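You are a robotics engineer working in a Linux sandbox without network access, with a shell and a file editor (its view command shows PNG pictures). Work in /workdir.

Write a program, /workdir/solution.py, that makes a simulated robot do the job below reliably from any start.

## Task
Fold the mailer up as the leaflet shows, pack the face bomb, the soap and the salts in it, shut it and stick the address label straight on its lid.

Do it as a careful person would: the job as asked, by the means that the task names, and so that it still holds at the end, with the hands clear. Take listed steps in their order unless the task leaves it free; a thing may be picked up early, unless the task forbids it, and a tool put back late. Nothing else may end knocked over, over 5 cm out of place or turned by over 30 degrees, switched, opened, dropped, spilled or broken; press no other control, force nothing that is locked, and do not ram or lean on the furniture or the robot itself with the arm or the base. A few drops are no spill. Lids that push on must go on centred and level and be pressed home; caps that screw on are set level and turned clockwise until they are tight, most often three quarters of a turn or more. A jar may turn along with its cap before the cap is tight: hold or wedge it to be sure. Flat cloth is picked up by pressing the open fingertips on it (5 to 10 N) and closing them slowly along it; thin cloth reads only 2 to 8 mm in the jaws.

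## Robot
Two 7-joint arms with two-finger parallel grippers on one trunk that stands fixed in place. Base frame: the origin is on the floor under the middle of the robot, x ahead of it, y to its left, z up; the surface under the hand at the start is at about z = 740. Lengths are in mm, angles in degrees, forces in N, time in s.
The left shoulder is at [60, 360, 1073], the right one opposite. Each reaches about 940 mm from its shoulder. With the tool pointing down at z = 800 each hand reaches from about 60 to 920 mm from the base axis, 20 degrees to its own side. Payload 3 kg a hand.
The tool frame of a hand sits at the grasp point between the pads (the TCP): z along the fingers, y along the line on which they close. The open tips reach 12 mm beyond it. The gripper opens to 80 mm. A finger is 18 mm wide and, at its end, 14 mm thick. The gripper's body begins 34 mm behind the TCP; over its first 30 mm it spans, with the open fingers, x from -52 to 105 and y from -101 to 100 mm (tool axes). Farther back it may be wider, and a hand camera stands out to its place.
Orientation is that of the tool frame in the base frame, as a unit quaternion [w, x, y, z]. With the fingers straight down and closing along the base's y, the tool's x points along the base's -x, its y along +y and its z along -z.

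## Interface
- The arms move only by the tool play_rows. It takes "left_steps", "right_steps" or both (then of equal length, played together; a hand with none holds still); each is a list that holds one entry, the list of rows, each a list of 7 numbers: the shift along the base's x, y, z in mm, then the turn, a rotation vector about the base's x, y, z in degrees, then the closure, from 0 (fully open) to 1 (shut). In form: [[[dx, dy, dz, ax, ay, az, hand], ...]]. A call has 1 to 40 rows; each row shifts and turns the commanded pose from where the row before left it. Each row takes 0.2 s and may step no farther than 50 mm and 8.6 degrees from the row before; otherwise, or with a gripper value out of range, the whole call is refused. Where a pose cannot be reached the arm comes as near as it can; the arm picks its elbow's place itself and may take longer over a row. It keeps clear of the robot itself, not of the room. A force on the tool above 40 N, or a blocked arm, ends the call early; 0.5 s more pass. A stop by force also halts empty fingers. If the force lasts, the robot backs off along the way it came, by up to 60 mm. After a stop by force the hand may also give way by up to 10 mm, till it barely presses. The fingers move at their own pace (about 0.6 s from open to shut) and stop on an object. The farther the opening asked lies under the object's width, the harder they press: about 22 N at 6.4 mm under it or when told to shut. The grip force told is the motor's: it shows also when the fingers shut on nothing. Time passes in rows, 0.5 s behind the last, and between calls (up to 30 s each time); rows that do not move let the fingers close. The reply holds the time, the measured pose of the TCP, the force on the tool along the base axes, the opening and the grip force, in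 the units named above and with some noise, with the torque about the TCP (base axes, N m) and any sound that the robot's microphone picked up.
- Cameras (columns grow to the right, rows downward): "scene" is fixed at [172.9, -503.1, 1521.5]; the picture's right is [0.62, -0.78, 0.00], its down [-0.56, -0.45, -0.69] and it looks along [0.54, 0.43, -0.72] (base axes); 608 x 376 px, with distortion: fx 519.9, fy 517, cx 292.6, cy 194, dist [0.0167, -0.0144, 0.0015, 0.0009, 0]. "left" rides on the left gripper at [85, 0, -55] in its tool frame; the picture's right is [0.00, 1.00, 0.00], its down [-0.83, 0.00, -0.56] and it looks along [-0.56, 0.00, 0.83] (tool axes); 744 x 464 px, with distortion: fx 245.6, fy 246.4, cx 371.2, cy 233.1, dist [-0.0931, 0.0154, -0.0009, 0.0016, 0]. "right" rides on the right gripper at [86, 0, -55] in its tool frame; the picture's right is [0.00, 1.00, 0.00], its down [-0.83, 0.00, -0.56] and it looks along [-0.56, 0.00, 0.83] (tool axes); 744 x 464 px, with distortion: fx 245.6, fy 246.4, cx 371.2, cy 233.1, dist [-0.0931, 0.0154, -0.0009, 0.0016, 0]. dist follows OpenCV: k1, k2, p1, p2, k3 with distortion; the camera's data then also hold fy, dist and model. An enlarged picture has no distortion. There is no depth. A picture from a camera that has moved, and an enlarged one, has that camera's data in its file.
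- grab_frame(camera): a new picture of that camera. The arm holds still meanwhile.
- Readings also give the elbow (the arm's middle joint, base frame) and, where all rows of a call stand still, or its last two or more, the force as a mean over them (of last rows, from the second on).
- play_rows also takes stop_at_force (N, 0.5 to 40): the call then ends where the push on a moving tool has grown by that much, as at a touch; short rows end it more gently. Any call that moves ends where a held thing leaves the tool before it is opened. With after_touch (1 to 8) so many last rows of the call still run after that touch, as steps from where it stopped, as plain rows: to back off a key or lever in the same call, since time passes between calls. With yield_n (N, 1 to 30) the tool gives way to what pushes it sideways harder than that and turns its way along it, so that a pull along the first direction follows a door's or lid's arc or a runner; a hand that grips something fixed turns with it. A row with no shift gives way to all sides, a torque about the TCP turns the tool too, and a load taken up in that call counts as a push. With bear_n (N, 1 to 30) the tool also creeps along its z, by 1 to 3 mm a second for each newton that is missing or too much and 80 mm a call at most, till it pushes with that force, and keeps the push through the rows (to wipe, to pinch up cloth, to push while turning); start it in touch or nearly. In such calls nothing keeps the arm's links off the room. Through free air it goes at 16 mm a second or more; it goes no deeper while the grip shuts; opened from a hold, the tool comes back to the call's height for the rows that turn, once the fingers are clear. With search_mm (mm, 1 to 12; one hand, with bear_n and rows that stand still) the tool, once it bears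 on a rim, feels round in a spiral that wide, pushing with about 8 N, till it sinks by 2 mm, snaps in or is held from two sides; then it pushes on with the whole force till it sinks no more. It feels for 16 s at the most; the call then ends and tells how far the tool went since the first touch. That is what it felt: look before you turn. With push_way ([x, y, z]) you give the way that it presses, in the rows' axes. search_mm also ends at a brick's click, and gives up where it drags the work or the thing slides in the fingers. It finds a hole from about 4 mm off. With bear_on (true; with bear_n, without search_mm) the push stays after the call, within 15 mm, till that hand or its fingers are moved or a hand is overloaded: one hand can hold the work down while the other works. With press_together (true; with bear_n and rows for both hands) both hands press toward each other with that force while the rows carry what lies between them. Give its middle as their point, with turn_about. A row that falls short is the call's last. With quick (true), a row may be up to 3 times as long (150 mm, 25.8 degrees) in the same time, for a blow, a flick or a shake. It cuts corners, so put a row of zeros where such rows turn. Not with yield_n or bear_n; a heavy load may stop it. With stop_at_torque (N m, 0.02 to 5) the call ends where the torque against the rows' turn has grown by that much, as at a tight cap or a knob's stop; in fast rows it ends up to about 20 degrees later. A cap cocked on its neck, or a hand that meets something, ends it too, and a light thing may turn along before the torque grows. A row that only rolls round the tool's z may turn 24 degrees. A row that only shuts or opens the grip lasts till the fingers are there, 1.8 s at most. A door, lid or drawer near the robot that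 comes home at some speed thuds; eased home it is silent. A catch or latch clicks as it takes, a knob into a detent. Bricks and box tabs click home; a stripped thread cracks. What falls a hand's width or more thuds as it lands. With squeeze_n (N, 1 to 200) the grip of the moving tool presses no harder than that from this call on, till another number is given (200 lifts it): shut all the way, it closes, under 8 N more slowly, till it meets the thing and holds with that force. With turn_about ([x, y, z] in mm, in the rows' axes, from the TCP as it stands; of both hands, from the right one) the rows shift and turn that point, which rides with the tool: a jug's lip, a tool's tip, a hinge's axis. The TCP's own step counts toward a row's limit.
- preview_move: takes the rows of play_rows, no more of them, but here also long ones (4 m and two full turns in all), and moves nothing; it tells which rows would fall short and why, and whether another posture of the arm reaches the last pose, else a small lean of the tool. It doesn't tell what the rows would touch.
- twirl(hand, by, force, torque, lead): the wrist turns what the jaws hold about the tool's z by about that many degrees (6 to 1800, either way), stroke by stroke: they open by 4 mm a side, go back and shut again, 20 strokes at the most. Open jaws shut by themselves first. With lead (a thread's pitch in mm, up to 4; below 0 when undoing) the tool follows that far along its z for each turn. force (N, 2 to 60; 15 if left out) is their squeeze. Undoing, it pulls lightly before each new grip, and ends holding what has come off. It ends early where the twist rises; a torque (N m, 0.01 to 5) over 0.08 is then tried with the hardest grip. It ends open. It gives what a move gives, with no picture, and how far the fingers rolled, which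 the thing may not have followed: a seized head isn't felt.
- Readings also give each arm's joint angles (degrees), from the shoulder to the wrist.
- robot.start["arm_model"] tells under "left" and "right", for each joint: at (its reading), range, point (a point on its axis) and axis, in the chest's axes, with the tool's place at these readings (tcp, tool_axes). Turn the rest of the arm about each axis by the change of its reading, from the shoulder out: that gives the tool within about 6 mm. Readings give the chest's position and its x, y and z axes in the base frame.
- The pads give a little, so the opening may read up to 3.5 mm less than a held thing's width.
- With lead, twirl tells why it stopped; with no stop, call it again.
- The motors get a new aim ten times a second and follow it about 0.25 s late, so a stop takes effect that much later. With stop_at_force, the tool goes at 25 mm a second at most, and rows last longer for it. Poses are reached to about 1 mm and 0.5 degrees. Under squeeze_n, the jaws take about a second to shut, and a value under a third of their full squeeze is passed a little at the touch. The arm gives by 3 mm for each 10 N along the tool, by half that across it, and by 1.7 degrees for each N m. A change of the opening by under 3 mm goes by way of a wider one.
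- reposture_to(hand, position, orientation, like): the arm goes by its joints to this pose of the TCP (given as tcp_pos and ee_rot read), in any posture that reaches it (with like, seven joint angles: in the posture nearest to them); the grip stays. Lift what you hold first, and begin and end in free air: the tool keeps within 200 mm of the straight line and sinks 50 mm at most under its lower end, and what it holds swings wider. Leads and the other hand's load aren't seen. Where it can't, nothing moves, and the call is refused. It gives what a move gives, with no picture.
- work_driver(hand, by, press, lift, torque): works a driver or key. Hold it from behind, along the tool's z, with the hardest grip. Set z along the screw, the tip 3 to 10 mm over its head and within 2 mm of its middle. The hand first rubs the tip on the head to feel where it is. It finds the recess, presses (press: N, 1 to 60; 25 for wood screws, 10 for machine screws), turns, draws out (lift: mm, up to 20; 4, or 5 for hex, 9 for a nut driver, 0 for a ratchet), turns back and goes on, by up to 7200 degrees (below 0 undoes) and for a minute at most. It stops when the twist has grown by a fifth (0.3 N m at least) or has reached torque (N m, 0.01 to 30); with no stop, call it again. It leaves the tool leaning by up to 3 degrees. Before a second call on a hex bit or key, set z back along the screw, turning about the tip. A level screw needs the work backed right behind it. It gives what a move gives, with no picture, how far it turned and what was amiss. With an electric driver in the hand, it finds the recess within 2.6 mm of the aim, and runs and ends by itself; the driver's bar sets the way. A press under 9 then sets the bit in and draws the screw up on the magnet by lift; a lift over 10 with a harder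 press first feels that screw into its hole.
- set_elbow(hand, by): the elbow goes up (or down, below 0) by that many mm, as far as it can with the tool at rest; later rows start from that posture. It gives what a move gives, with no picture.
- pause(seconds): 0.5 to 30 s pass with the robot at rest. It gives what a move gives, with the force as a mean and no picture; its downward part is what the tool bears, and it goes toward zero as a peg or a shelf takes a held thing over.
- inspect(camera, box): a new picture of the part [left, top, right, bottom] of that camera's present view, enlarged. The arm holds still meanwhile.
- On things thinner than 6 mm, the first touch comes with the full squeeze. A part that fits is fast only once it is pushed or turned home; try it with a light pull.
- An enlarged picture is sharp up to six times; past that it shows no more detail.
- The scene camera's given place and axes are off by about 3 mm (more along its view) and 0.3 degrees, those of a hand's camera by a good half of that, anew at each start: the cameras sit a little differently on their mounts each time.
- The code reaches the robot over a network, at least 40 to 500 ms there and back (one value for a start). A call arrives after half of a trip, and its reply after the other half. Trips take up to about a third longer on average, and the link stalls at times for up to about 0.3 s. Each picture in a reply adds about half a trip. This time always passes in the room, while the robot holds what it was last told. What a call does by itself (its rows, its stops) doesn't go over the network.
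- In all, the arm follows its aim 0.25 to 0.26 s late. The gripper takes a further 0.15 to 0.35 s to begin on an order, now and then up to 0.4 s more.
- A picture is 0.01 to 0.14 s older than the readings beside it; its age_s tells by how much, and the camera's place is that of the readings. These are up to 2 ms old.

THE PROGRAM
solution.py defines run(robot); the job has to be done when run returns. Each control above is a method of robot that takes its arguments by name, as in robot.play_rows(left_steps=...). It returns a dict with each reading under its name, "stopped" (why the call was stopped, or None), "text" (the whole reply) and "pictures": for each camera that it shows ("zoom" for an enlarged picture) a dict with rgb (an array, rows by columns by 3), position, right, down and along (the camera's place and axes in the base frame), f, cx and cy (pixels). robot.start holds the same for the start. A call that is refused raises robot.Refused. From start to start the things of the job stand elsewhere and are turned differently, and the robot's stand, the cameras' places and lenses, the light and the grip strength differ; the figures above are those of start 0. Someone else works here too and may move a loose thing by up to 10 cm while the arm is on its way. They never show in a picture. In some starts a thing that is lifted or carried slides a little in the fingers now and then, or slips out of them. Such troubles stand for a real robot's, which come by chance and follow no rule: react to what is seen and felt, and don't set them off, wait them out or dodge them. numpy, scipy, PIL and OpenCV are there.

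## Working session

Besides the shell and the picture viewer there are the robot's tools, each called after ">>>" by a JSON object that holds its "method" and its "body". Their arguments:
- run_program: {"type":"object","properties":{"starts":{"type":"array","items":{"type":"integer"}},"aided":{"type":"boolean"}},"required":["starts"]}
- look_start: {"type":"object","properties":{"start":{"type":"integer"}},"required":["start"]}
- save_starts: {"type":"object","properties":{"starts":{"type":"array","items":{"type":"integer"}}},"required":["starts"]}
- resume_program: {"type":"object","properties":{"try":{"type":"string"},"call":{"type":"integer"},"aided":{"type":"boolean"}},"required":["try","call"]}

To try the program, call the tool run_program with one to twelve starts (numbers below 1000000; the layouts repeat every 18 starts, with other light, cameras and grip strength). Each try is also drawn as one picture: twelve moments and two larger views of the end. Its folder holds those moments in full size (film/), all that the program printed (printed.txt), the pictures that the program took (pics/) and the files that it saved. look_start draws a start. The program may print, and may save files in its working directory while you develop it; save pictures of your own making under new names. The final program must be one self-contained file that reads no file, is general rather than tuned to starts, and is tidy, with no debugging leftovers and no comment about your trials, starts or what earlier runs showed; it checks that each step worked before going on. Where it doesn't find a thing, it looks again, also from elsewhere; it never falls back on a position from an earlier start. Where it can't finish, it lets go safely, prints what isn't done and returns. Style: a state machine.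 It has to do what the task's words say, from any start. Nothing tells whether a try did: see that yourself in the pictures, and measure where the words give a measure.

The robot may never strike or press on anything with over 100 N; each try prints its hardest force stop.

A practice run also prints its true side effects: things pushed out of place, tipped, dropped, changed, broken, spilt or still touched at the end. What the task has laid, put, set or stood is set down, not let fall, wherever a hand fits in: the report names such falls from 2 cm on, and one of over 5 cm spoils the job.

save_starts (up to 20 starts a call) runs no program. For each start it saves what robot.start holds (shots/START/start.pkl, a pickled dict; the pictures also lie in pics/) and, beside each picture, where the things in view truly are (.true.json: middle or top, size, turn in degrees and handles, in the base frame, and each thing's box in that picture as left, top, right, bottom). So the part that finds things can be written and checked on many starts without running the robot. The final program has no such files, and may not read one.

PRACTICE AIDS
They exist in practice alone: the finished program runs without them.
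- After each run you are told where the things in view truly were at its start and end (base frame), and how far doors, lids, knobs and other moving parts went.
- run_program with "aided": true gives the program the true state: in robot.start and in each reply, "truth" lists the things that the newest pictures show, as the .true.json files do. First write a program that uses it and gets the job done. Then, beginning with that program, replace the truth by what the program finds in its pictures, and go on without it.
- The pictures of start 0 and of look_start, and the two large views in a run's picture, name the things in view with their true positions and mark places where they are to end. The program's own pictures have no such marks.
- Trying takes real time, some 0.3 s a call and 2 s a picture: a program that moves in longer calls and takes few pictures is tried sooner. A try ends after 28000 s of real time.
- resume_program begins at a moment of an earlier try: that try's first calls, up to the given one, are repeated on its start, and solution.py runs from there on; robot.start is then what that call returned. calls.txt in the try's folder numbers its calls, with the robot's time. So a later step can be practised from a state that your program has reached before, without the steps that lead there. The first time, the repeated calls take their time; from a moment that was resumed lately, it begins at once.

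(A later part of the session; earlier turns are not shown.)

```bash
cd /workdir; cat mk; wc -l src/s*.py
```

```text
#!/usr/bin/env python3
"""mk [final] [extra.py] [@run:call] [=until]  -> solution.py"""
import sys,pickle,glob,os
os.chdir('/workdir/src'); out=''.join(open(f).read().rstrip('\n')+'\n\n\n' for f in sorted(glob.glob('s[0-9]*.py'))).rstrip('\n')+'\n'
if 'final' in sys.argv: out=''.join(l for l in out.splitlines(True) if '"DEV' not in l)
if 'final' not in sys.argv: out+=open('d_spy.py').read()
for a in sys.argv[1:]:
    if a[0]=='@':
        run,n=a[1:].split(':'); d=glob.glob('/workdir/runs/%03d_start%s'%(int(run.split('_')[0]),(run+'_*').split('_')[1]))[0]
        e=[e for e in pickle.load(open(d+'/S.pkl','rb'))['states'] if str(e['n'])==n or e['state']==n][0]
        out+='RESUME=%r\n'%e; print(os.path.basename(d),e['n'],e['state'])
    elif a=='truth': out+='TRUTH=True\n'
    elif a[0]=='=': out+='UNTIL=%r\n'%a[1:]
    elif a.endswith('.py'): out+=open(a).read()
open('../solution.py','w').write(out); compile(out,'solution.py','exec')
import dis,builtins
g={}; exec(out,g)
def walk(c):
    for i in dis.get_instructions(c):
        if i.opname=='LOAD_GLOBAL' and i.argval not in g and not hasattr(builtins,i.argval) and i.argval!='trial': print('UNDEFINED',i.argval,c.co_name)
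    for k in c.co_consts:
        if hasattr(k,'co_code'): walk(k)
walk(compile(out,'s','exec'))
  259 src/s1_geometry.py
  276 src/s2_vision.py
  152 src/s3_arms.py
  202 src/s4_bench.py
  644 src/s5_steps.py
   73 src/s6_job.py
   10 src/sv.py
 1616 total
```

```bash
cd /workdir; cat src/s5_steps.py
```

```text
# ------------------------------------------------------------------------------ laying out the blank

def survey(job):
    """Find all things, and correct the hand cameras' mounts on the flat blank."""
    arms = job.arms
    found, views = job.scan({"blank": BLANK, "label": FEEDER, **GOODS})
    blank, job.feeder, job.goods = found.pop("blank"), found.pop("label"), found
    first, middle, last = (frame.origin[:2] for frame in job.goods.values())
    job.tray = Frame(*(first + middle + last) / 3, bearing(*(last - first)))
    x, y, _ = blank.point(*BLANK_MIDDLE)
    for head in (170, 90, 10):
        arms.move_both({hand: [ROOM(min(x, 620) + 40 * cos(head), y - 170 * SIDE[hand], 150, -SIDE[hand] * head)]
                        for hand in HANDS})
        views += map(arms.view, HANDS)
    rough = Mailer(x=blank.origin[0], y=blank.origin[1], yaw=blank.yaw)
    job.mailer = refine(views, refine(views, rough, list(rough)), list(rough), [arms.mounts[hand] for hand in HANDS])
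    if min(share_found([view], job.mailer) for view in views[-8:]) < 0.6:
        raise Trouble("the blank does not look as expected")


def drag_blank(job, route):
    """Slide the flat blank along a route, under the fingertips of both hands."""
    arms, force = job.arms, 8
    leftward = 90 - route[[0, -1], 2].mean()

    def on_blank(hand, spot):
        head, pitch, at = (leftward, 8, TOE) if hand == L else (leftward + 180, -14, HEEL)
        u, v = BLANK_MIDDLE + 98 * vec(cos(head), sin(head))
        return Frame(*spot)(u, v, CARD - depth[hand], head, pitch, at=at)

    depth = dict.fromkeys(HANDS, force / STIFFNESS[2])
    first = {hand: on_blank(hand, route[0]) for hand in HANDS}
    arms.move_both({hand: [ROOM(*first[hand].place[:2], 130, -90 * SIDE[hand]).by(-60 * SIDE[hand] * Y),
                           first[hand].up(90)] for hand in HANDS})
    arms.move_both({hand: [first[hand].up(14), 30, first[hand].up(7), 8, first[hand]] for hand in HANDS}, rest=2)
    if share_found([arms.view(hand) for hand in HANDS], job.mailer) < 0.4:
        raise Trouble("the blank has been moved", "survey")
    spots = [spot for a, b in zip(route, route[1:])
             for spot in np.linspace(a, b, int(np.abs((b - a) / (7, 7, 3)).max()) + 2)[1:]]
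    for k in range(0, len(spots), 6):
        for hand in HANDS:
            depth[hand] += (force - arms.force(hand)[2]) / STIFFNESS[2] / 2
        arms.move_both({hand: [on_blank(hand, spot) for spot in spots[k:k + 6]] for hand in HANDS}, patience=4)
    arms.move_both({hand: [15, arms.slack(hand).up(3), 240, arms.aim[hand].by((0, -60 * SIDE[hand], 150))]
                    for hand in HANDS})
    job.mailer.update(zip(SPOT, route[-1]))
    if not job.measure():
        raise Trouble("the blank is not where it was slid to", "survey")


def behind_far_edge(frame, v=250, z=90):
    return frame(50, v + 19, max(z - 30, 8), pitch=8, at=TOE)


def spot_for_blank(job):
    """A better spot for the flat blank, where its far edge is in reach, or None."""
    return job.better_spot(R, [behind_far_edge(job.mailer.frame())])


def place_blank(job):
    """Bring the flat blank to a good spot, turning it as far at a time as the arms allow."""
    for _ in range(8):
        goal = spot_for_blank(job)
        if goal is None:
            return
        route = job.route(goal)
        drag_blank(job, route[np.abs(route[:, 2] - route[0, 2]) < 100])
    raise Trouble("the blank does not follow the hands")


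# ------------------------------------------------------------------------------ folding

def require(job, name, least, most=180, back_to=None):
    if not least <= job.mailer[name] <= most:
        raise Trouble(f"the {name} stands at {job.mailer[name]:.0f} degrees", back_to)


def lift_front_edge(job):
    """Raise the blank's front edge by friction on the shut fingers of the right hand.

    The hand rolls as it rises, so that more of the finger overlaps the edge. Gives the pose on
    the edge as a function of the wall's angle and the hand's lean.
    """
    arms, frame, push = job.arms, job.mailer.frame(), 7.5

    def on_edge(angle, inward, lean=0):
        v = 54 + (58 - inward) * cos(angle) + 1.5 * sin(angle)
        z = 1.5 + (58 - inward * min(1, angle / 30)) * sin(angle) - 1.5 * cos(angle)
        head, roll = np.interp(z, (12, 26), (83, 90)), min(23, 1.75 * z)
        return frame(18, -v, z + 0.5, head, -lean, -roll, at=(8.7, -FINGER, 12.2))

    start, inward, outward = on_edge(0, -5), 1.5, frame.shift(0, -1)
    arms.move(R, 120, start.up(50), start.up(6), 20, start.up(3), 4, start.up(1.5), rest=2)
    lag = arms.lag(R)[2]
    arms.move(R, 4, start.up(lag), on_edge(0, inward).up(lag), rest=2)
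    while (force := arms.force(R) @ outward) < push - 1.5:
        inward += (push - force) / 3
        if inward > 10:
            raise Trouble("the fingers do not meet the blank's edge")
        arms.move(R, 4, on_edge(0, inward).up(lag), rest=2)

    def arc(angle, lean=0):
        pose = on_edge(angle, np.interp(angle, (0, 20, 44), (2.5, 3, 1.5)), lean)
        return pose.by(outward * (force / 3 - inward)).up(lag)

    arms.move(R, 40, *map(arc, (2, 4, 7, 10, 13, 16, 20, 23.5, 26.5)), rest=2)
    if arms.force(R) @ outward < 1.5:
        raise Trouble("the blank's edge has slipped off the fingers")
    return arc


def pin_behind_front_wall(job):
    """The left hand pins the base, the right one gets ready. Gives the left hand's way out."""
    arms, frame = job.arms, job.mailer.frame()
    pin = frame(-10, 26, 3.3, 90, 26, width=70, at=TOE)
    arms.move_both({L: [frame(-100, 0, 200, 180, width=70), pin.up(100), pin.up(10)],
                    R: [frame(120, -140, 160, 80)]})
    arms.press(L, pin, 24, frame.shift(0, 4.5))
    return [pin.up(80), frame(-100, 0, 180, 170, width=70)]


def crease_front_wall(job):
    """Lift the front edge so high that the wall keeps a bend."""
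    job.look("front wall")
    if job.mailer["front wall"] > 5:
        return
    if spot_for_blank(job) is not None:
        raise Trouble("the blank is off its spot", "place blank")
    arms, frame = job.arms, job.mailer.frame()
    way_out = pin_behind_front_wall(job)
    lift_front_edge(job)
    arms.pause(3)
    arms.move(R, 30, arms.aim[R].by(frame.shift(0, -14)), 240, frame(140, -130, 170, 60))
    arms.ease(L, *way_out)
    job.expect({"front wall": 9})
    require(job, "front wall", 5)


def fold_front_wall(job):
    """Bend the front wall over until it stays upright."""
    arms, frame = job.arms, job.mailer.frame()

    def on_wall(angle, radius, roll=0, gap=1.5):
        v, z = 54 + radius * cos(angle) + gap * sin(angle), 1.5 + radius * sin(angle) - gap * cos(angle)
        return frame(18, -v, z, 90, -np.interp(angle, (95, 145), (34, 47)), -roll, at=(8.7, -FINGER, 12.2))

    def push(*way):
        arms.move(R, *way, rest=2)
        if arms.force(R) @ outward < 1:
            raise Trouble("the front wall has slipped off the fingers")

    outward, angle, way_out = frame.shift(0, -1), job.mailer["front wall"], pin_behind_front_wall(job)
    if angle < 22:
        arc, slack = lift_front_edge(job), 0
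        for stage in ((30, 6), (34, 13), (38, 20), (44, 28)):
            slack += (arms.force(R) @ outward - 7) / 3.5
            push(40, arc(*stage).by(outward * min(slack, 4)))
        arms.move(R, 30, on_wall(55, 50, 10, 2.5))
    else:
        under = on_wall(min(angle, 70) - 12, 54, gap=4)
        arms.move(R, under.by(25 * outward).up(50), 80, under.by(12 * outward), 40, under)
    push(60, *(on_wall(angle, 49) for angle in range(65, 146, 10)), 20, on_wall(149, 50))
    arms.pause(20)
    arms.move(R, 80, *(on_wall(angle, 52) for angle in (130, 110, 90, 70)), frame(32, -110, 90, 90, -25),
              240, frame(140, -130, 170, 60))
    arms.ease(L, *way_out)
    job.expect({"front wall": 87, "left front ear": -11, "right front ear": -11})
    require(job, "front wall", 80)


def crease_back_wall(job):
    """The right hand pins the back wall, the left one tips the base up against it."""
    if job.mailer["back wall"] > 12:
        return
    job.pinch(L, "front", [behind_far_edge(job.mailer.frame())])
    arms, frame = job.arms, job.mailer.frame()
    level = arms.aim[L]

    def tipped(angle, pose=level):
        return pose.turned(frame.point(0, 54, CARD / 2), frame.shift(-1, 0), angle)

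    pin, aside = frame(55, 80, 3.3, 90, 24, width=40, at=TOE), frame(150, 60, 190, 30, 20, width=40)
    arms.move(R, aside, pin.up(60), 100, pin.up(10))
    arms.press(R, pin, 22)
    arms.move(L, 60, *map(tipped, range(5, 56, 5)), rest=2)
    arms.pause(8)
    arms.move(L, 60, *map(tipped, range(49, 23, -5)))
    # The lid now outweighs the rest, so the blank stays tipped.
    job.way_out = [tipped(24, pose) for pose in job.way_out]
    arms.ease(R, 60, pin.up(40), 240, pin.up(110), aside)
    job.let_go()
    job.expect({"rock": 24, "back wall": 0})
    require(job, "back wall", 12)


def fold_back_wall(job):
    """The left hand pins the left side, the right one carries the lid over and leans on it."""
    require(job, "back wall", 12, back_to="back crease")
    arms, frame = job.arms, job.mailer.frame()

    def behind(angle, radius, pitch, drop=0, u=0):
        v, z = 54 + radius * cos(angle) + 1.5 * sin(angle), 1.5 + radius * sin(angle) - 1.5 * cos(angle)
        return frame(u, v, z - drop, pitch=pitch, at=TOE)

    _, v, z = job.mailer.point("flap", 0, 268)
    pin = job.mailer.frame(L)(182, 0, 3.3, 0, 16, width=66, at=TOE)
    arms.move_both({L: [pin.up(100), pin.up(40), 40, pin.up(10)], R: [frame(200, min(v, 150) + 40, 220, -70)]})
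    arms.press(L, pin, 27)
    way_out = [frame(0, 12, 76, pitch=-42), frame(10, 62, 88, pitch=-45), frame(110, 95, 90, pitch=-45),
               frame(190, 90, 115, pitch=-40)]
    if job.mailer["back wall"] < 65:
        arc = [behind(angle, 213, np.interp(angle, (30, 50), (8, 0)), np.interp(angle, (35, 60), (24, 14)), 65 - angle / 2)
               for angle in np.linspace(bearing(v - 54, z) + 8, 90, 8)]
        beyond = behind_far_edge(frame, v, z)
        arms.move(R, beyond.up(55), beyond, 40, beyond.by(frame.shift(0, -16)),
                  60, *arc, 120, *(behind(angle, 198, 90 - angle) for angle in (100, 110, 122)))
    else:
        arms.move(R, *way_out[:1:-1], 60, way_out[1])
    arms.move(R, 80, behind(120, 88, -38), 50, behind(130, 88, -35), behind(140, 88, -30),
              20, behind(151, 88, -28), rest=2)
    arms.pause(20)
    arms.move(R, 120, *way_out)
    arms.ease(L, pin.up(90))
    job.expect({"back wall": 87, "rock": 0, "lid": 13, "flap": 2, "left back ear": -8, "right back ear": -8})
    require(job, "back wall", 80)


# For each angle of a back ear: the hand's head, pitch, roll and opening.
BACK_EAR = {-8: (0, 31, -5, 80), 10: (-8, 31, -3, 70), 30: (-20, 31, 0, 56), 50: (-38, 30, 6, 42),
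            70: (-62, 28, 12, 36), 90: (-86, 28, 9, 36), 110: (-91, 28, 4, 30), 130: (-90, 30, 3, 20),
            142: (-90, 31, 4, 20), 154: (-89, 32, 5, 20)}
FRONT_EAR = ((134, -76, 22, -90, 0, 0), (137, -56, 22, -80, 0, 4), (135, -44, 22, -75, 3, 8),
             (128, -30, 22, -70, 8, 12), (117, -20, 23, -70, 10, 14), (103, -16, 24, -75, 11, 14),
             (88, -18, 25, -82, 10, 14), (74, -29, 26, -90, 6, 14))


def back_ear_way(mailer, hand):
    """Where one finger of the open hand hooks behind a back ear, and the way on which it takes it round."""
    frame, hinge = mailer.frame(hand), mailer.point("back wall", 0, 88)[1]

    def on_ear(angle, head, pitch, roll, width):
        u, v = 95 + 43 * cos(angle) + 1.5 * sin(angle), hinge - 43 * sin(angle) + 1.5 * cos(angle)
        return frame(u, v, np.interp(angle, (0, 50), (39, 36)), head, pitch, roll, width, (-8.7, -width / 2, 12.2))

    way = [on_ear(angle, *hold) for angle, hold in BACK_EAR.items()]
    start = way[0].by(frame.shift(2, 5 - 0.8 * min(mailer[f"{hand} back ear"], 0)))
    return [start.by(frame.shift(14, 0, 35)), start, *way]


def fold_ears(job, hand):
    """Turn both ears of one side in over the base."""
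    job.pinch(OTHER[hand], "front", back_ear_way(job.mailer, hand))
    arms, frame = job.arms, job.mailer.frame(hand)
    back, front = f"{hand} back ear", f"{hand} front ear"
    if job.mailer[back] < 82:
        way = back_ear_way(job.mailer, hand)
        arms.move(hand, way[0].by(frame.shift(31, 0, 40)), 100, way[0], 60, *way[1:])
        arms.pause(8)
        arms.move(hand, 80, *way[-2:6:-1], way[7].by(frame.shift(15, -5, 40)), 240, frame(150, -30, 100, -90, 10))
    if min(job.mailer[back], job.mailer[front]) < 82:
        way = [frame(*pose) for pose in FRONT_EAR]
        start = way[0].by(frame.shift(0, 0.8 * min(job.mailer[front], -12)))
        arms.move(hand, start.up(65), 100, start, 60, *way[1:], rest=20)
        arms.move(hand, 80, *way[-2:2:-1], frame(135, -25, 85), 240, frame(180, -40, 130, -70))
    job.expect({"back wall": 74, back: 88, front: 92}, "lid")
    require(job, back, 78)
    require(job, front, 78)


def side_panels(hand):
    return [f"{hand} {part}" for part in ("outer wall", "wall top", "inner wall")]


def square_back_wall(job, hand):
    """Pull the back wall upright by pressing down on its ear."""
    arms, frame = job.arms, job.mailer.frame(hand)
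    arms.move(hand, frame(150, -25, 110, -90, 20), frame(97, 30, 80, -95, 30), 40, frame(97, 32, 62, -95, 30),
              15, frame(97, 26, 55, -95, 31), frame(96, 18, 49, -95, 33), frame(96, 14, 45, -95, 33))
    arms.pause(10)
    arms.move(hand, 30, frame(96, 14, 62, -95, 33), 240, frame(95, 0, 80, -95, 33), frame(150, -25, 100))
    job.expect({"back wall": 86}, "lid")


def beside_side(mailer, hand, u=230):
    return mailer.frame(hand)(u, -4, 63, 0, 21, at=HEEL)


def raise_side(job, hand):
    """The holder tilts the mailer, the other hand goes under the side's edge and keeps it up."""
    arms, frame, holder = job.arms, job.mailer.frame(hand), OTHER[hand]
    level, panels, height = arms.aim[holder], side_panels(hand), 86

    def edge_height():
        return job.mailer.point(panels[-1], 219 * frame.side, 0)[2]

    def tilted(pose, share):
        pose = pose.turned(frame.point(-100, 0), frame.shift(0, -frame.side), 12 * share)
        return pose.up(22 * share)

    def holding(share):
        return tilted(level.turned(frame.point(0, -54), frame.axes[:, 0], 4 * share), share)

    def under_edge(share):
        u, _, z = np.abs(frame.local(tilted(frame(98.2, 0, 1.5, at=(0, 0, 0)), share).place))
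        return beside_side(job.mailer, hand, u + np.sqrt(121 ** 2 - (height - z) ** 2) - 11)

    shares = np.linspace(0, np.clip(1.02 - edge_height() / height, 0, 1), 16)
    arms.move(hand, beside_side(job.mailer, hand).up(50))
    arms.move_both({holder: map(holding, shares), hand: [beside_side(job.mailer, hand)]})
    arms.move(hand, 40, under_edge(shares[-1]), rest=2)
    lowered = arms.move_both({holder: map(holding, shares[::-1]), hand: map(under_edge, shares[::-1])},
                             rest=2, stop_at_force=16)
< truncated lines 313-329 >
...46, -10, 24, 5, HEEL), on_wall(49, -35, 24, 15, (-8.7, 7, 12.2)),
            on_wall(54, -60, 18, 24, (-8.7, FINGER, 12.2)), leaning, leaning.grip(60),
            on_wall(82, -88, 15, 20, back, 60), on_wall(92, -90, 15, 16, back, 60),
            *(frame(u, -10, z, -90, 15, roll, 60, back) for u, z, roll in ((78, 102, 12), (60, 91, 6), (50, 77, 0))),
            frame(93, -5, 60, -90, 10, width=60), frame(93, -2, 45, -90, 8, width=60), frame(94.5, 4, 24, -90, 6, width=60)]


def latch(job, hand):
    """Squeeze the rolled wall and bear down on it until its tabs click, then press it home with the palm."""
    arms, astride = job.arms, job.arms.aim[hand].grip(30)
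    arms.clicks = 0
    for squeeze in (18, 22, 14, 18):
        arms.move(hand, *map(astride.grip, (36, 18, 0)), rest=5, squeeze_n=squeeze)
        for _ in range(3):
            arms.move(hand, 8, arms.aim[hand].up((arms.force(hand)[2] - 26) / STIFFNESS[2]), rest=6)
        arms.move(hand, arms.aim[hand].grip(30), 12, astride, squeeze_n=FULL_SQUEEZE)
        if arms.clicks:
            arms.move(hand, 10, astride.up(-16), rest=8)
            arms.move(hand, 15, astride)
            return
    raise Trouble(f"the tabs of the {hand} wall have not clicked")


def fold_side_wall(job, hand):
    """Stand the outer wall up, roll the inner wall over the ears and latch it."""
    arms, panels = job.arms, side_panels(hand)
    job.pinch(OTHER[hand], "front", [beside_side(job.mailer, hand), *rolling_way(job.mailer, hand)])
    if sum(job.mailer[name] for name in panels) < 90:
        if job.mailer["back wall"] < 85:
            square_back_wall(job, hand)
        raise_side(job, hand)
    frame, way = job.mailer.frame(hand), rolling_way(job.mailer, hand)
    arms.move(hand, 60, *way[:-3], 40, *way[-3:])
    job.mailer.update(dict.fromkeys([*panels, f"{hand} back ear", f"{hand} front ear"], 90))
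    latch(job, hand)
    arms.move(hand, 80, frame(95, -15, 100, -90, 10, width=30), 240, frame(170, -40, 140, -70))
    job.look("back wall", panels[0], "lid")
    require(job, panels[0], 82)


# ------------------------------------------------------------------------------ packing

# How a good is gripped (its width, how high over its foot, how far off its middle), and the
# hand's place and lean when it sets the good down in the mailer.
Packing = namedtuple("Packing", "width height off u v pitch roll")
PACKING = {"face bomb": Packing(46, 4, 0, -46, 12, 8, 12), "soap": Packing(44, 6, 0, 45, 18, 12, -12),
           "salts": Packing(40, 12, 10, -1, -14, 0, 0)}
INSIDE = rectangle(-88, 88, -52, 52)


def open_lid(job):
    """Bend the lid back, so that a hand fits into the mailer."""
    job.pinch(L, "front")
    frame = job.mailer.frame()
    job.arms.move(R, frame(170, -20, 150, -80, 25), frame(70, 5, 140, -90, 30), 80, frame(70, 125, 140, -90, 30), rest=10)
    job.arms.move(R, frame(70, 10, 130, -90, 30), frame(200, -20, 160))
    job.expect({"lid": -13})
    require(job, "lid", -45, -4)


def find_good(job, name):
    """Where one of the goods lies now, with the left hand above it."""
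    good = job.look_down(L, GOODS[name], job.goods[name])
    if not good:
        job.goods.update(job.scan({name: GOODS[name]})[0])
        raise Trouble(f"the {name} has moved")
    job.goods[name] = good
    return good


def best_grasp(job, name):
    """The grasp on a good that keeps the hand most clear of the mailer, the other goods and the tray's rim."""
    good, how = job.goods[name], PACKING[name]
    in_tray = outside(TRAY_BORDER, job.tray.local(good.origin)) < 0
    neighbours = [(job.mailer.frame(), BORDERS[0], LID_TOP + 6)]
    neighbours += [(job.goods[other], borders(GOODS[other].patches[0][0]), 30) for other in GOODS if other != name]

    def grasp(head):
        return Frame(*good.origin[:2], head)(how.off, 0, 4 * in_tray + how.height, 0, how.pitch, width=how.width + 18)

    def drawback(head):
        points = np.vstack(hand_parts(grasp(head)))
        *gaps, rim = (outside(border, frame.local(points[points[:, 2] < TABLE + height]))
                      for frame, border, height in [*neighbours, (job.tray, TRAY_BORDER, 20)])
        astride_rim = max(rim.max() + 8 if in_tray else -rim.min(), 0)
        return sum(max(10 - gap.min(), 0) for gap in gaps) + astride_rim / 4 + abs(head - 180) / 30

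    return grasp(min(range(90, 256, 15), key=drawback) if GOODS[name].period == 1 else 160 + wrap(good.yaw - 70, 180))


def pack(job, name):
    """Take one of the goods from wherever it lies and set it down in the mailer."""
    def check_grip():
        if arms.pose(L).width < 10:
            job.laden = None
        if not 15 < arms.pose(L).width < how.width + 4:
            raise Trouble(f"the {name} does not sit in the jaws")

    job.let_go()
    job.put_back()
    job.look()
    arms, frame, how = job.arms, job.mailer.frame(), PACKING[name]
    arms.move(R, frame(280, -40, 200, -25, width=80))
    good = find_good(job, name)
    if outside(borders(INSIDE), frame.local(good.origin)) < 0:
        return
    grasp = best_grasp(job, name)
    print("DEV head", round(bearing(*grasp.axes[:2, 0])))
    arms.move(L, grasp.up(70), 100, grasp.up(28))
    view = arms.view(L)
    seen = pinpoint(view, with_side(view, GOODS[name], good), good)
    print("DEV seen", seen and good.local(seen.origin)[:2].round())
    if not seen or not seen.near(good, 13):
        raise Trouble(f"the {name} has been moved")
    arms.move(L, 25, grasp, stop_at_force=4)
    if arms.aim[L].place[2] > grasp.place[2] + 5:
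        raise Trouble(f"the fingers do not get round the {name}")
    job.pick(L)
    check_grip()
    way_in = [frame(u, -20, 90, -90, how.pitch) for u in (-280, -160)]
    arms.move(L, 60, job.taken_at.up(20), 200, job.taken_at.up(80), *way_in)
    check_grip()
    if not job.measure():
        raise Trouble("the mailer has been moved")
    frame = job.mailer.frame()
    put = frame(how.u, how.v, CARD + how.height + how.width / 2 * sin(abs(how.roll)), -90, how.pitch, how.roll)
    arms.move(L, 200, frame(how.u / 2, -10, 90, -90, how.pitch),
              100, frame(0.8 * how.u, how.v, 60, -90, how.pitch, how.roll), 60, put.up(14))
    check_grip()
    job.set_down(put)
    free = arms.aim[L]
    arms.move(L, 40, free.by(frame.shift(-how.u / 10, -2, 22)),
              100, frame(0.6 * how.u, -10, 80, -90, how.pitch, width=free.width), 240, frame(-20, -20, 170, width=80))
    job.goods[name] = Frame(*frame.point(how.u, how.v + how.off)[:2], frame.yaw)
    view = arms.view(L)
    if not pinpoint(view, GOODS[name], job.goods[name]) or share_found([view], job.mailer) < 0.25:
        raise Trouble(f"the {name} does not show in the mailer")


# ------------------------------------------------------------------------------ shutting

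WING = ((119, 80, 120, 0, 28), (126, 55, 120, -15, 28), (125, 34, 120, -35, 28), (116, 22, 120, -50, 28),
        (105, 18, 120, -62, 28), (92, 20, 120, -72, 28), (82, 24, 120, -80, 28), (72, 33, 120, -86, 30),
        (68, 44, 120, -90, 31))


def fold_wing(job, hand):
    """Bend one of the lid's wings forward until it stays square."""
    job.pinch(OTHER[hand], "side")
    arms, frame, wing = job.arms, job.mailer.frame(hand), f"{hand} wing"
    aside, way = frame(200, 0, 150, -20, 28), [frame(*pose) for pose in WING]
    arms.move(hand, aside, frame(185, 108, 120, 0, 28), 100, frame(117, 108, 120, 0, 28), 60, *way, rest=25)
    arms.move(hand, 100, *way[-2:2:-1], frame(150, 10, 120, -40, 28), aside)
    job.expect({"lid": -3, wing: 91})
    require(job, wing, 85)


def fold_flap(job):
    """Start the flap's crease in the jaws, then buckle it forward with the palm."""
    job.pinch(L, "side", way_behind_lid(job.mailer.frame()))
    arms, frame = job.arms, job.mailer.frame()

    def palm(v, z, width=80):
        return frame(20, v, z - 35, 0, 20, width=width)

    def holding(lid, flap, width=0):
        v, z = LID_HINGE + LID_LENGTH * vec(-sin(lid), cos(lid)) + (1, 0)
        return palm(v, z + 53.5, width).turned(frame.point(0, v, z), frame.shift(1, 0), lid + flap)

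    arms.move(R, frame(170, 30, 260, 0, 20, width=80), holding(-5, 5, 80).up(60), 100, holding(-5, 5, 80), holding(-5, 5),
              50, holding(-20, 32), holding(-30, 55), rest=10)
    arms.move(R, 50, holding(-15, 26), holding(-15, 26, 80), 60, palm(84, 216), 20, palm(84, 208), palm(70, 198),
              40, palm(58, 180), palm(48, 164), rest=2)
    arms.move(R, 100, palm(58, 190), palm(50, 260), 240, frame(170, 30, 260, 0, 20))
    job.let_go()
    job.expect({"lid": -3, "flap": 48})
    require(job, "flap", 35)


def behind_lid(frame, gape):
    """The right hand with a finger at the back wall and its palm on the lid, which gapes by an angle."""
    roll, overhang, v = np.interp(gape, (0, 20, 48, 68), (0, 2, 18, 33)), 57, 56.5
    for _ in range(5):
        palm = (55.5 - v + overhang * cos(roll) - 46 * sin(roll)) * sin(gape) + 1.5
        z = LID_HINGE[1] + palm / cos(gape) - 46 * cos(roll) - overhang * sin(roll)
        v = 56.5 + np.clip(60 - z, 0, 35) * max(0, sin(19 - roll))
    firm = np.interp(gape, (42, 68), (1, 0))
    return frame(35, v - 3 * firm, z - 5 * firm, 0, 0, roll, 60, (0, 30 + FINGER, 12.2))


def way_behind_lid(frame):
    return [behind_lid(frame, 68).by(frame.shift(*off)) for off in ((70, 15, 70), (0, 15, 0))]


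# For each gape of the lid: the left fingers' angle and distance from its hinge, and their pitch.
TUCKING = {68: (56, 109, 15), 58: (46, 103, 18), 50: (36, 99, 20), 42: (27, 97, 22), 33: (18, 97, 24),
           25: (10, 98, 26), 18: (5, 101, 28)}


def shut_lid(job):
    """The left hand tucks the flap in. The right one backs the box and pushes the lid with its palm."""
    arms, frame = job.arms, job.mailer.frame()
    behind = partial(behind_lid, frame)
    gapes = [gape for gape in TUCKING if gape < 180 - job.mailer["back wall"] - job.mailer["lid"]]
    if not gapes:
        return

    def heel(v, z, pitch):
        return frame(-15, v, z, -90, pitch, width=76, at=HEEL)

    def on_flap(angle, radius, pitch, gap=0):
        return heel(*LID_HINGE + (radius + gap) * vec(-cos(angle), sin(angle)), pitch)

    arms.move_both({L: [frame(-120, 0, 260, -110, 10, width=76), heel(50, 250, 5)],
                    R: [frame(200, 100, 150, 0, 10, width=60), way_behind_lid(frame)[0]]})
    if job.mailer["lid"] < 10:
        _, v, z = job.mailer.point("flap", 0, 263.5)
        arms.move(L, 60, heel(v + 19, z + 3, 5), heel(v + 5, z - 8, 5), on_flap(68, 116, 12), on_flap(*TUCKING[68]))
    else:
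        arms.move(L, heel(-60, 230, 10), on_flap(*TUCKING[gapes[0]], gap=50))
    arms.move(R, way_behind_lid(frame)[1], 30, behind(68))
    for gape in gapes:
        arms.move_both({L: [on_flap(*TUCKING[gape])], R: [behind(gape)]}, speed=40, spin=15)
        if arms.force(R)[2] > 24:
            raise Trouble("the lid is stuck")
    arms.move(L, 30, heel(-70, 80, 28), 100, heel(-110, 90, 20), 240, frame(-170, -90, 150, -130, width=76))
    for gape in (12, 6, 3, 0, -2):
        arms.move(R, 15, behind(gape), rest=4)
        if arms.force(R)[2] > 28:
            break
    arms.move(R, 20, behind(8), behind(8).by(frame.shift(0, 5, 30)), 100, frame(60, 80, 160, 0, width=60))
    job.mailer["flap"] = 90
    job.expect({"lid": 89})
    require(job, "lid", 78)


def seat_lid(job):
    """Press the lid home."""
    press_lid(job, R, [(0, -34)], 6, width=70)
    job.expect({"lid": 91})
    require(job, "lid", 83, back_to="shut lid")


def press_lid(job, hand, spots, force, width):
    """Press on the shut lid with the flat of the fingertips."""
    arms, frame = job.arms, job.mailer.frame(hand)
    for u, v in spots:
        pose = frame(u, v, LID_TOP, width=width)
        arms.move(hand, pose.up(22))
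        arms.move(hand, 25, pose.up(2), 10, pose.up(-12), stop_at_force=force)
        arms.move(hand, *[arms.aim[hand].up(-1)] * 3, 80, pose.up(22))


# ------------------------------------------------------------------------------ the label

# The jaws hold the label this far from its middle, leaning by this much.
LABEL_GRIP, LABEL_LEAN = 30, 42
# The fingertips' ways, as v and z, that take the label off the feeder and roll it onto the lid.
PEELING = ((1, 82), (4, 90), (8, 98), (12, 108), (16, 118), (25, 135))
LAYING = ((-2, 64), (-2, 55), (-11, 45), (-18, 34), (-23, 23), (-26.5, 14))


def peel_label(job):
    """Peel the label off its feeder by the free end."""
    arms = job.arms
    label = job.look_down(R, FEEDER, job.feeder, head=-90)
    if not label:
        job.feeder = job.scan({"label": FEEDER})[0]["label"]
        raise Trouble("the label's feeder has been moved")
    job.feeder = label

    def peeling(v, z, width=0, lean=LABEL_LEAN):
        return label(0, v - LABEL_GRIP, z, 0, 0, -lean, width)

    arms.move(R, peeling(-30, 150, 36, 20), peeling(-30, 85, 36), 40, peeling(0, 76, 36))
    job.pick(R, 10)
    arms.move(R, 15, *(peeling(*place) for place in PEELING), 40, peeling(30, 155))


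def lay_label(job):
    """See how the label sits in the jaws, and roll it onto the lid from its far end."""
    job.look()
    arms, frame = job.arms, job.mailer.frame()
    way = [frame(0, v, LID_TOP + z, 0, 0, -LABEL_LEAN) for v, z in LAYING]
    aside, shown = frame(-140, 80, 250, 120, width=80), way[0].by(frame.shift(0, 18))
    arms.move_both({L: [aside, frame(0, 123, 244, 90, -10, width=80)],
                    R: [120, shown.by(frame.shift(40, -30, 30)), shown]}, rest=3)
    jaws = arms.pose(R)
    view = arms.view(L).onto(jaws.point(TIP + LABEL_GRIP * Z), jaws.axes @ rot(X, 90))
    slip = pinpoint(view, LABEL._replace(height=0), ROOM, 30)
    if not slip:
        job.laden = None
        raise Trouble("the label does not show in the jaws", "peel label")
    print("DEV slip", slip.origin[:2].round(1), slip.yaw)
    astray = Frame(*frame.point(*slip.origin[:2])[:2], frame.yaw + slip.yaw)
    arms.move_both({L: [aside], R: [20, *(moved(pose, astray, frame) for pose in way)]})
    job.laden = None
    pin = job.mailer.frame(L)(8, 27, LID_TOP + 1, 45, 28, at=TOE)
    arms.move(L, pin.by(frame.shift(-110, 40, 70)), pin.by(frame.shift(-15, 10, 20)), 60, pin.up(6), 10, pin.up(-3), rest=2)
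    free = arms.aim[R].by(-6 * arms.aim[R].axes[:, 1]).grip(12)
    arms.move(R, 30, free, rest=4)
    arms.move(R, 10, free.by(frame.shift(0, -20)), 40, free.by(frame.shift(0, -35, 30)), 240, frame(150, -100, 170, -10))
    arms.ease(L, pin.up(40), frame(-30, 0, 120))


def press_label(job):
    """Press the label down along its length, and see how it lies."""
    frame = job.mailer.frame()
    press_lid(job, L, [(0, v) for v in (34, 18, 2, -14, -30)], 5, width=8)
    job.arms.move(L, frame(0, 50, 190, width=80))
    view = job.arms.view(L)
    job.look("lid")
    label = pinpoint(view, LABEL, job.mailer.frame(), 30)
    if not label or abs(wrap(label.yaw - job.mailer["yaw"])) > 6:
        print("Not done: the label does not lie straight on the lid")
    require(job, "lid", 82)
```

```bash
cd /workdir; cat src/s6_job.py; cat src/x.py
```

```text
# ------------------------------------------------------------------------------ the state machine

# A step's action with its arguments, and the creases that a failed attempt may leave at any angle.
Step = namedtuple("Step", "action arguments creases", defaults=((), ()))
BACK = ("back wall", "rock", "lid", "flap")
STEPS = {"survey": Step(survey),
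         "place blank": Step(place_blank),
         "front crease": Step(crease_front_wall, (), ["front wall"]),
         "front wall": Step(fold_front_wall, (), ["front wall"]),
         "back crease": Step(crease_back_wall, (), BACK),
         "back wall": Step(fold_back_wall, (), BACK),
         **{f"{hand} ears": Step(fold_ears, [hand], ["back wall", f"{hand} back ear", f"{hand} front ear"])
            for hand in (R, L)},
         **{f"{hand} wall": Step(fold_side_wall, [hand], ["back wall", "lid", *side_panels(hand)]) for hand in HANDS},
         "open lid": Step(open_lid, (), ["lid"]),
         **{name: Step(pack, [name]) for name in GOODS},
         **{f"{hand} wing": Step(fold_wing, [hand], ["lid", f"{hand} wing"]) for hand in HANDS},
         "flap": Step(fold_flap, (), ["lid", "flap"]),
         "shut lid": Step(shut_lid, (), ["lid", "flap"]),
         "seat lid": Step(seat_lid, (), ["lid"]),
         "peel label": Step(peel_label),
         "lay label": Step(lay_label),
         "press label": Step(press_label)}
NEXT = dict(zip(STEPS, [*list(STEPS)[1:], "done"]))
MOST_FAILURES = 6


class Job(Bench):
    """Goes through the steps. After a failure it clears the hands, looks, and tries again."""

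    def __init__(self, robot):
        super().__init__(robot)
        self.state = self.pending = "survey"
        self.failures = Counter()

    def work(self):
        while self.state not in ("done", "stopped"):
            self.state = self.step()

    def step(self):
        """Do what the present state asks for, and give the next one."""
        try:
            if self.state == "recover":
                self.clear_hands()
                if self.mailer:
                    self.look(*STEPS[self.pending].creases)
                return self.pending
            if self.state == "give up":
                names = list(STEPS)
                print("Not done:", ", ".join(names[names.index(self.pending):]))
                self.clear_hands()
                self.put_back()
                return "stopped"
            STEPS[self.state].action(self, *STEPS[self.state].arguments)
            return NEXT[self.state]
        except (Trouble, self.arms.robot.Refused) as trouble:
            print(f"{self.state}: {trouble}")
            if self.state == "give up":
                return "stopped"
            if self.state in STEPS:
                self.pending = getattr(trouble, "back_to", None) or self.state
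            self.failures[self.state] += 1
            return "recover" if self.failures[self.state] < MOST_FAILURES else "give up"

    def clear_hands(self):
        """Take the working hand away, then the one that holds the mailer."""
        for hand in self.free_hands():
            self.arms.back_off(hand, hand == self.laden)
        self.let_go()


def run(robot):
    Job(robot).work()
def trial(job):
    force = job.arms.force; count = [0]
    def fake(hand):
        count[0] += 1
        return force(hand) + (30 if count[0] == 6 else 0)
    job.arms.__class__.force = lambda s, hand: fake(hand)
    job.work()
```

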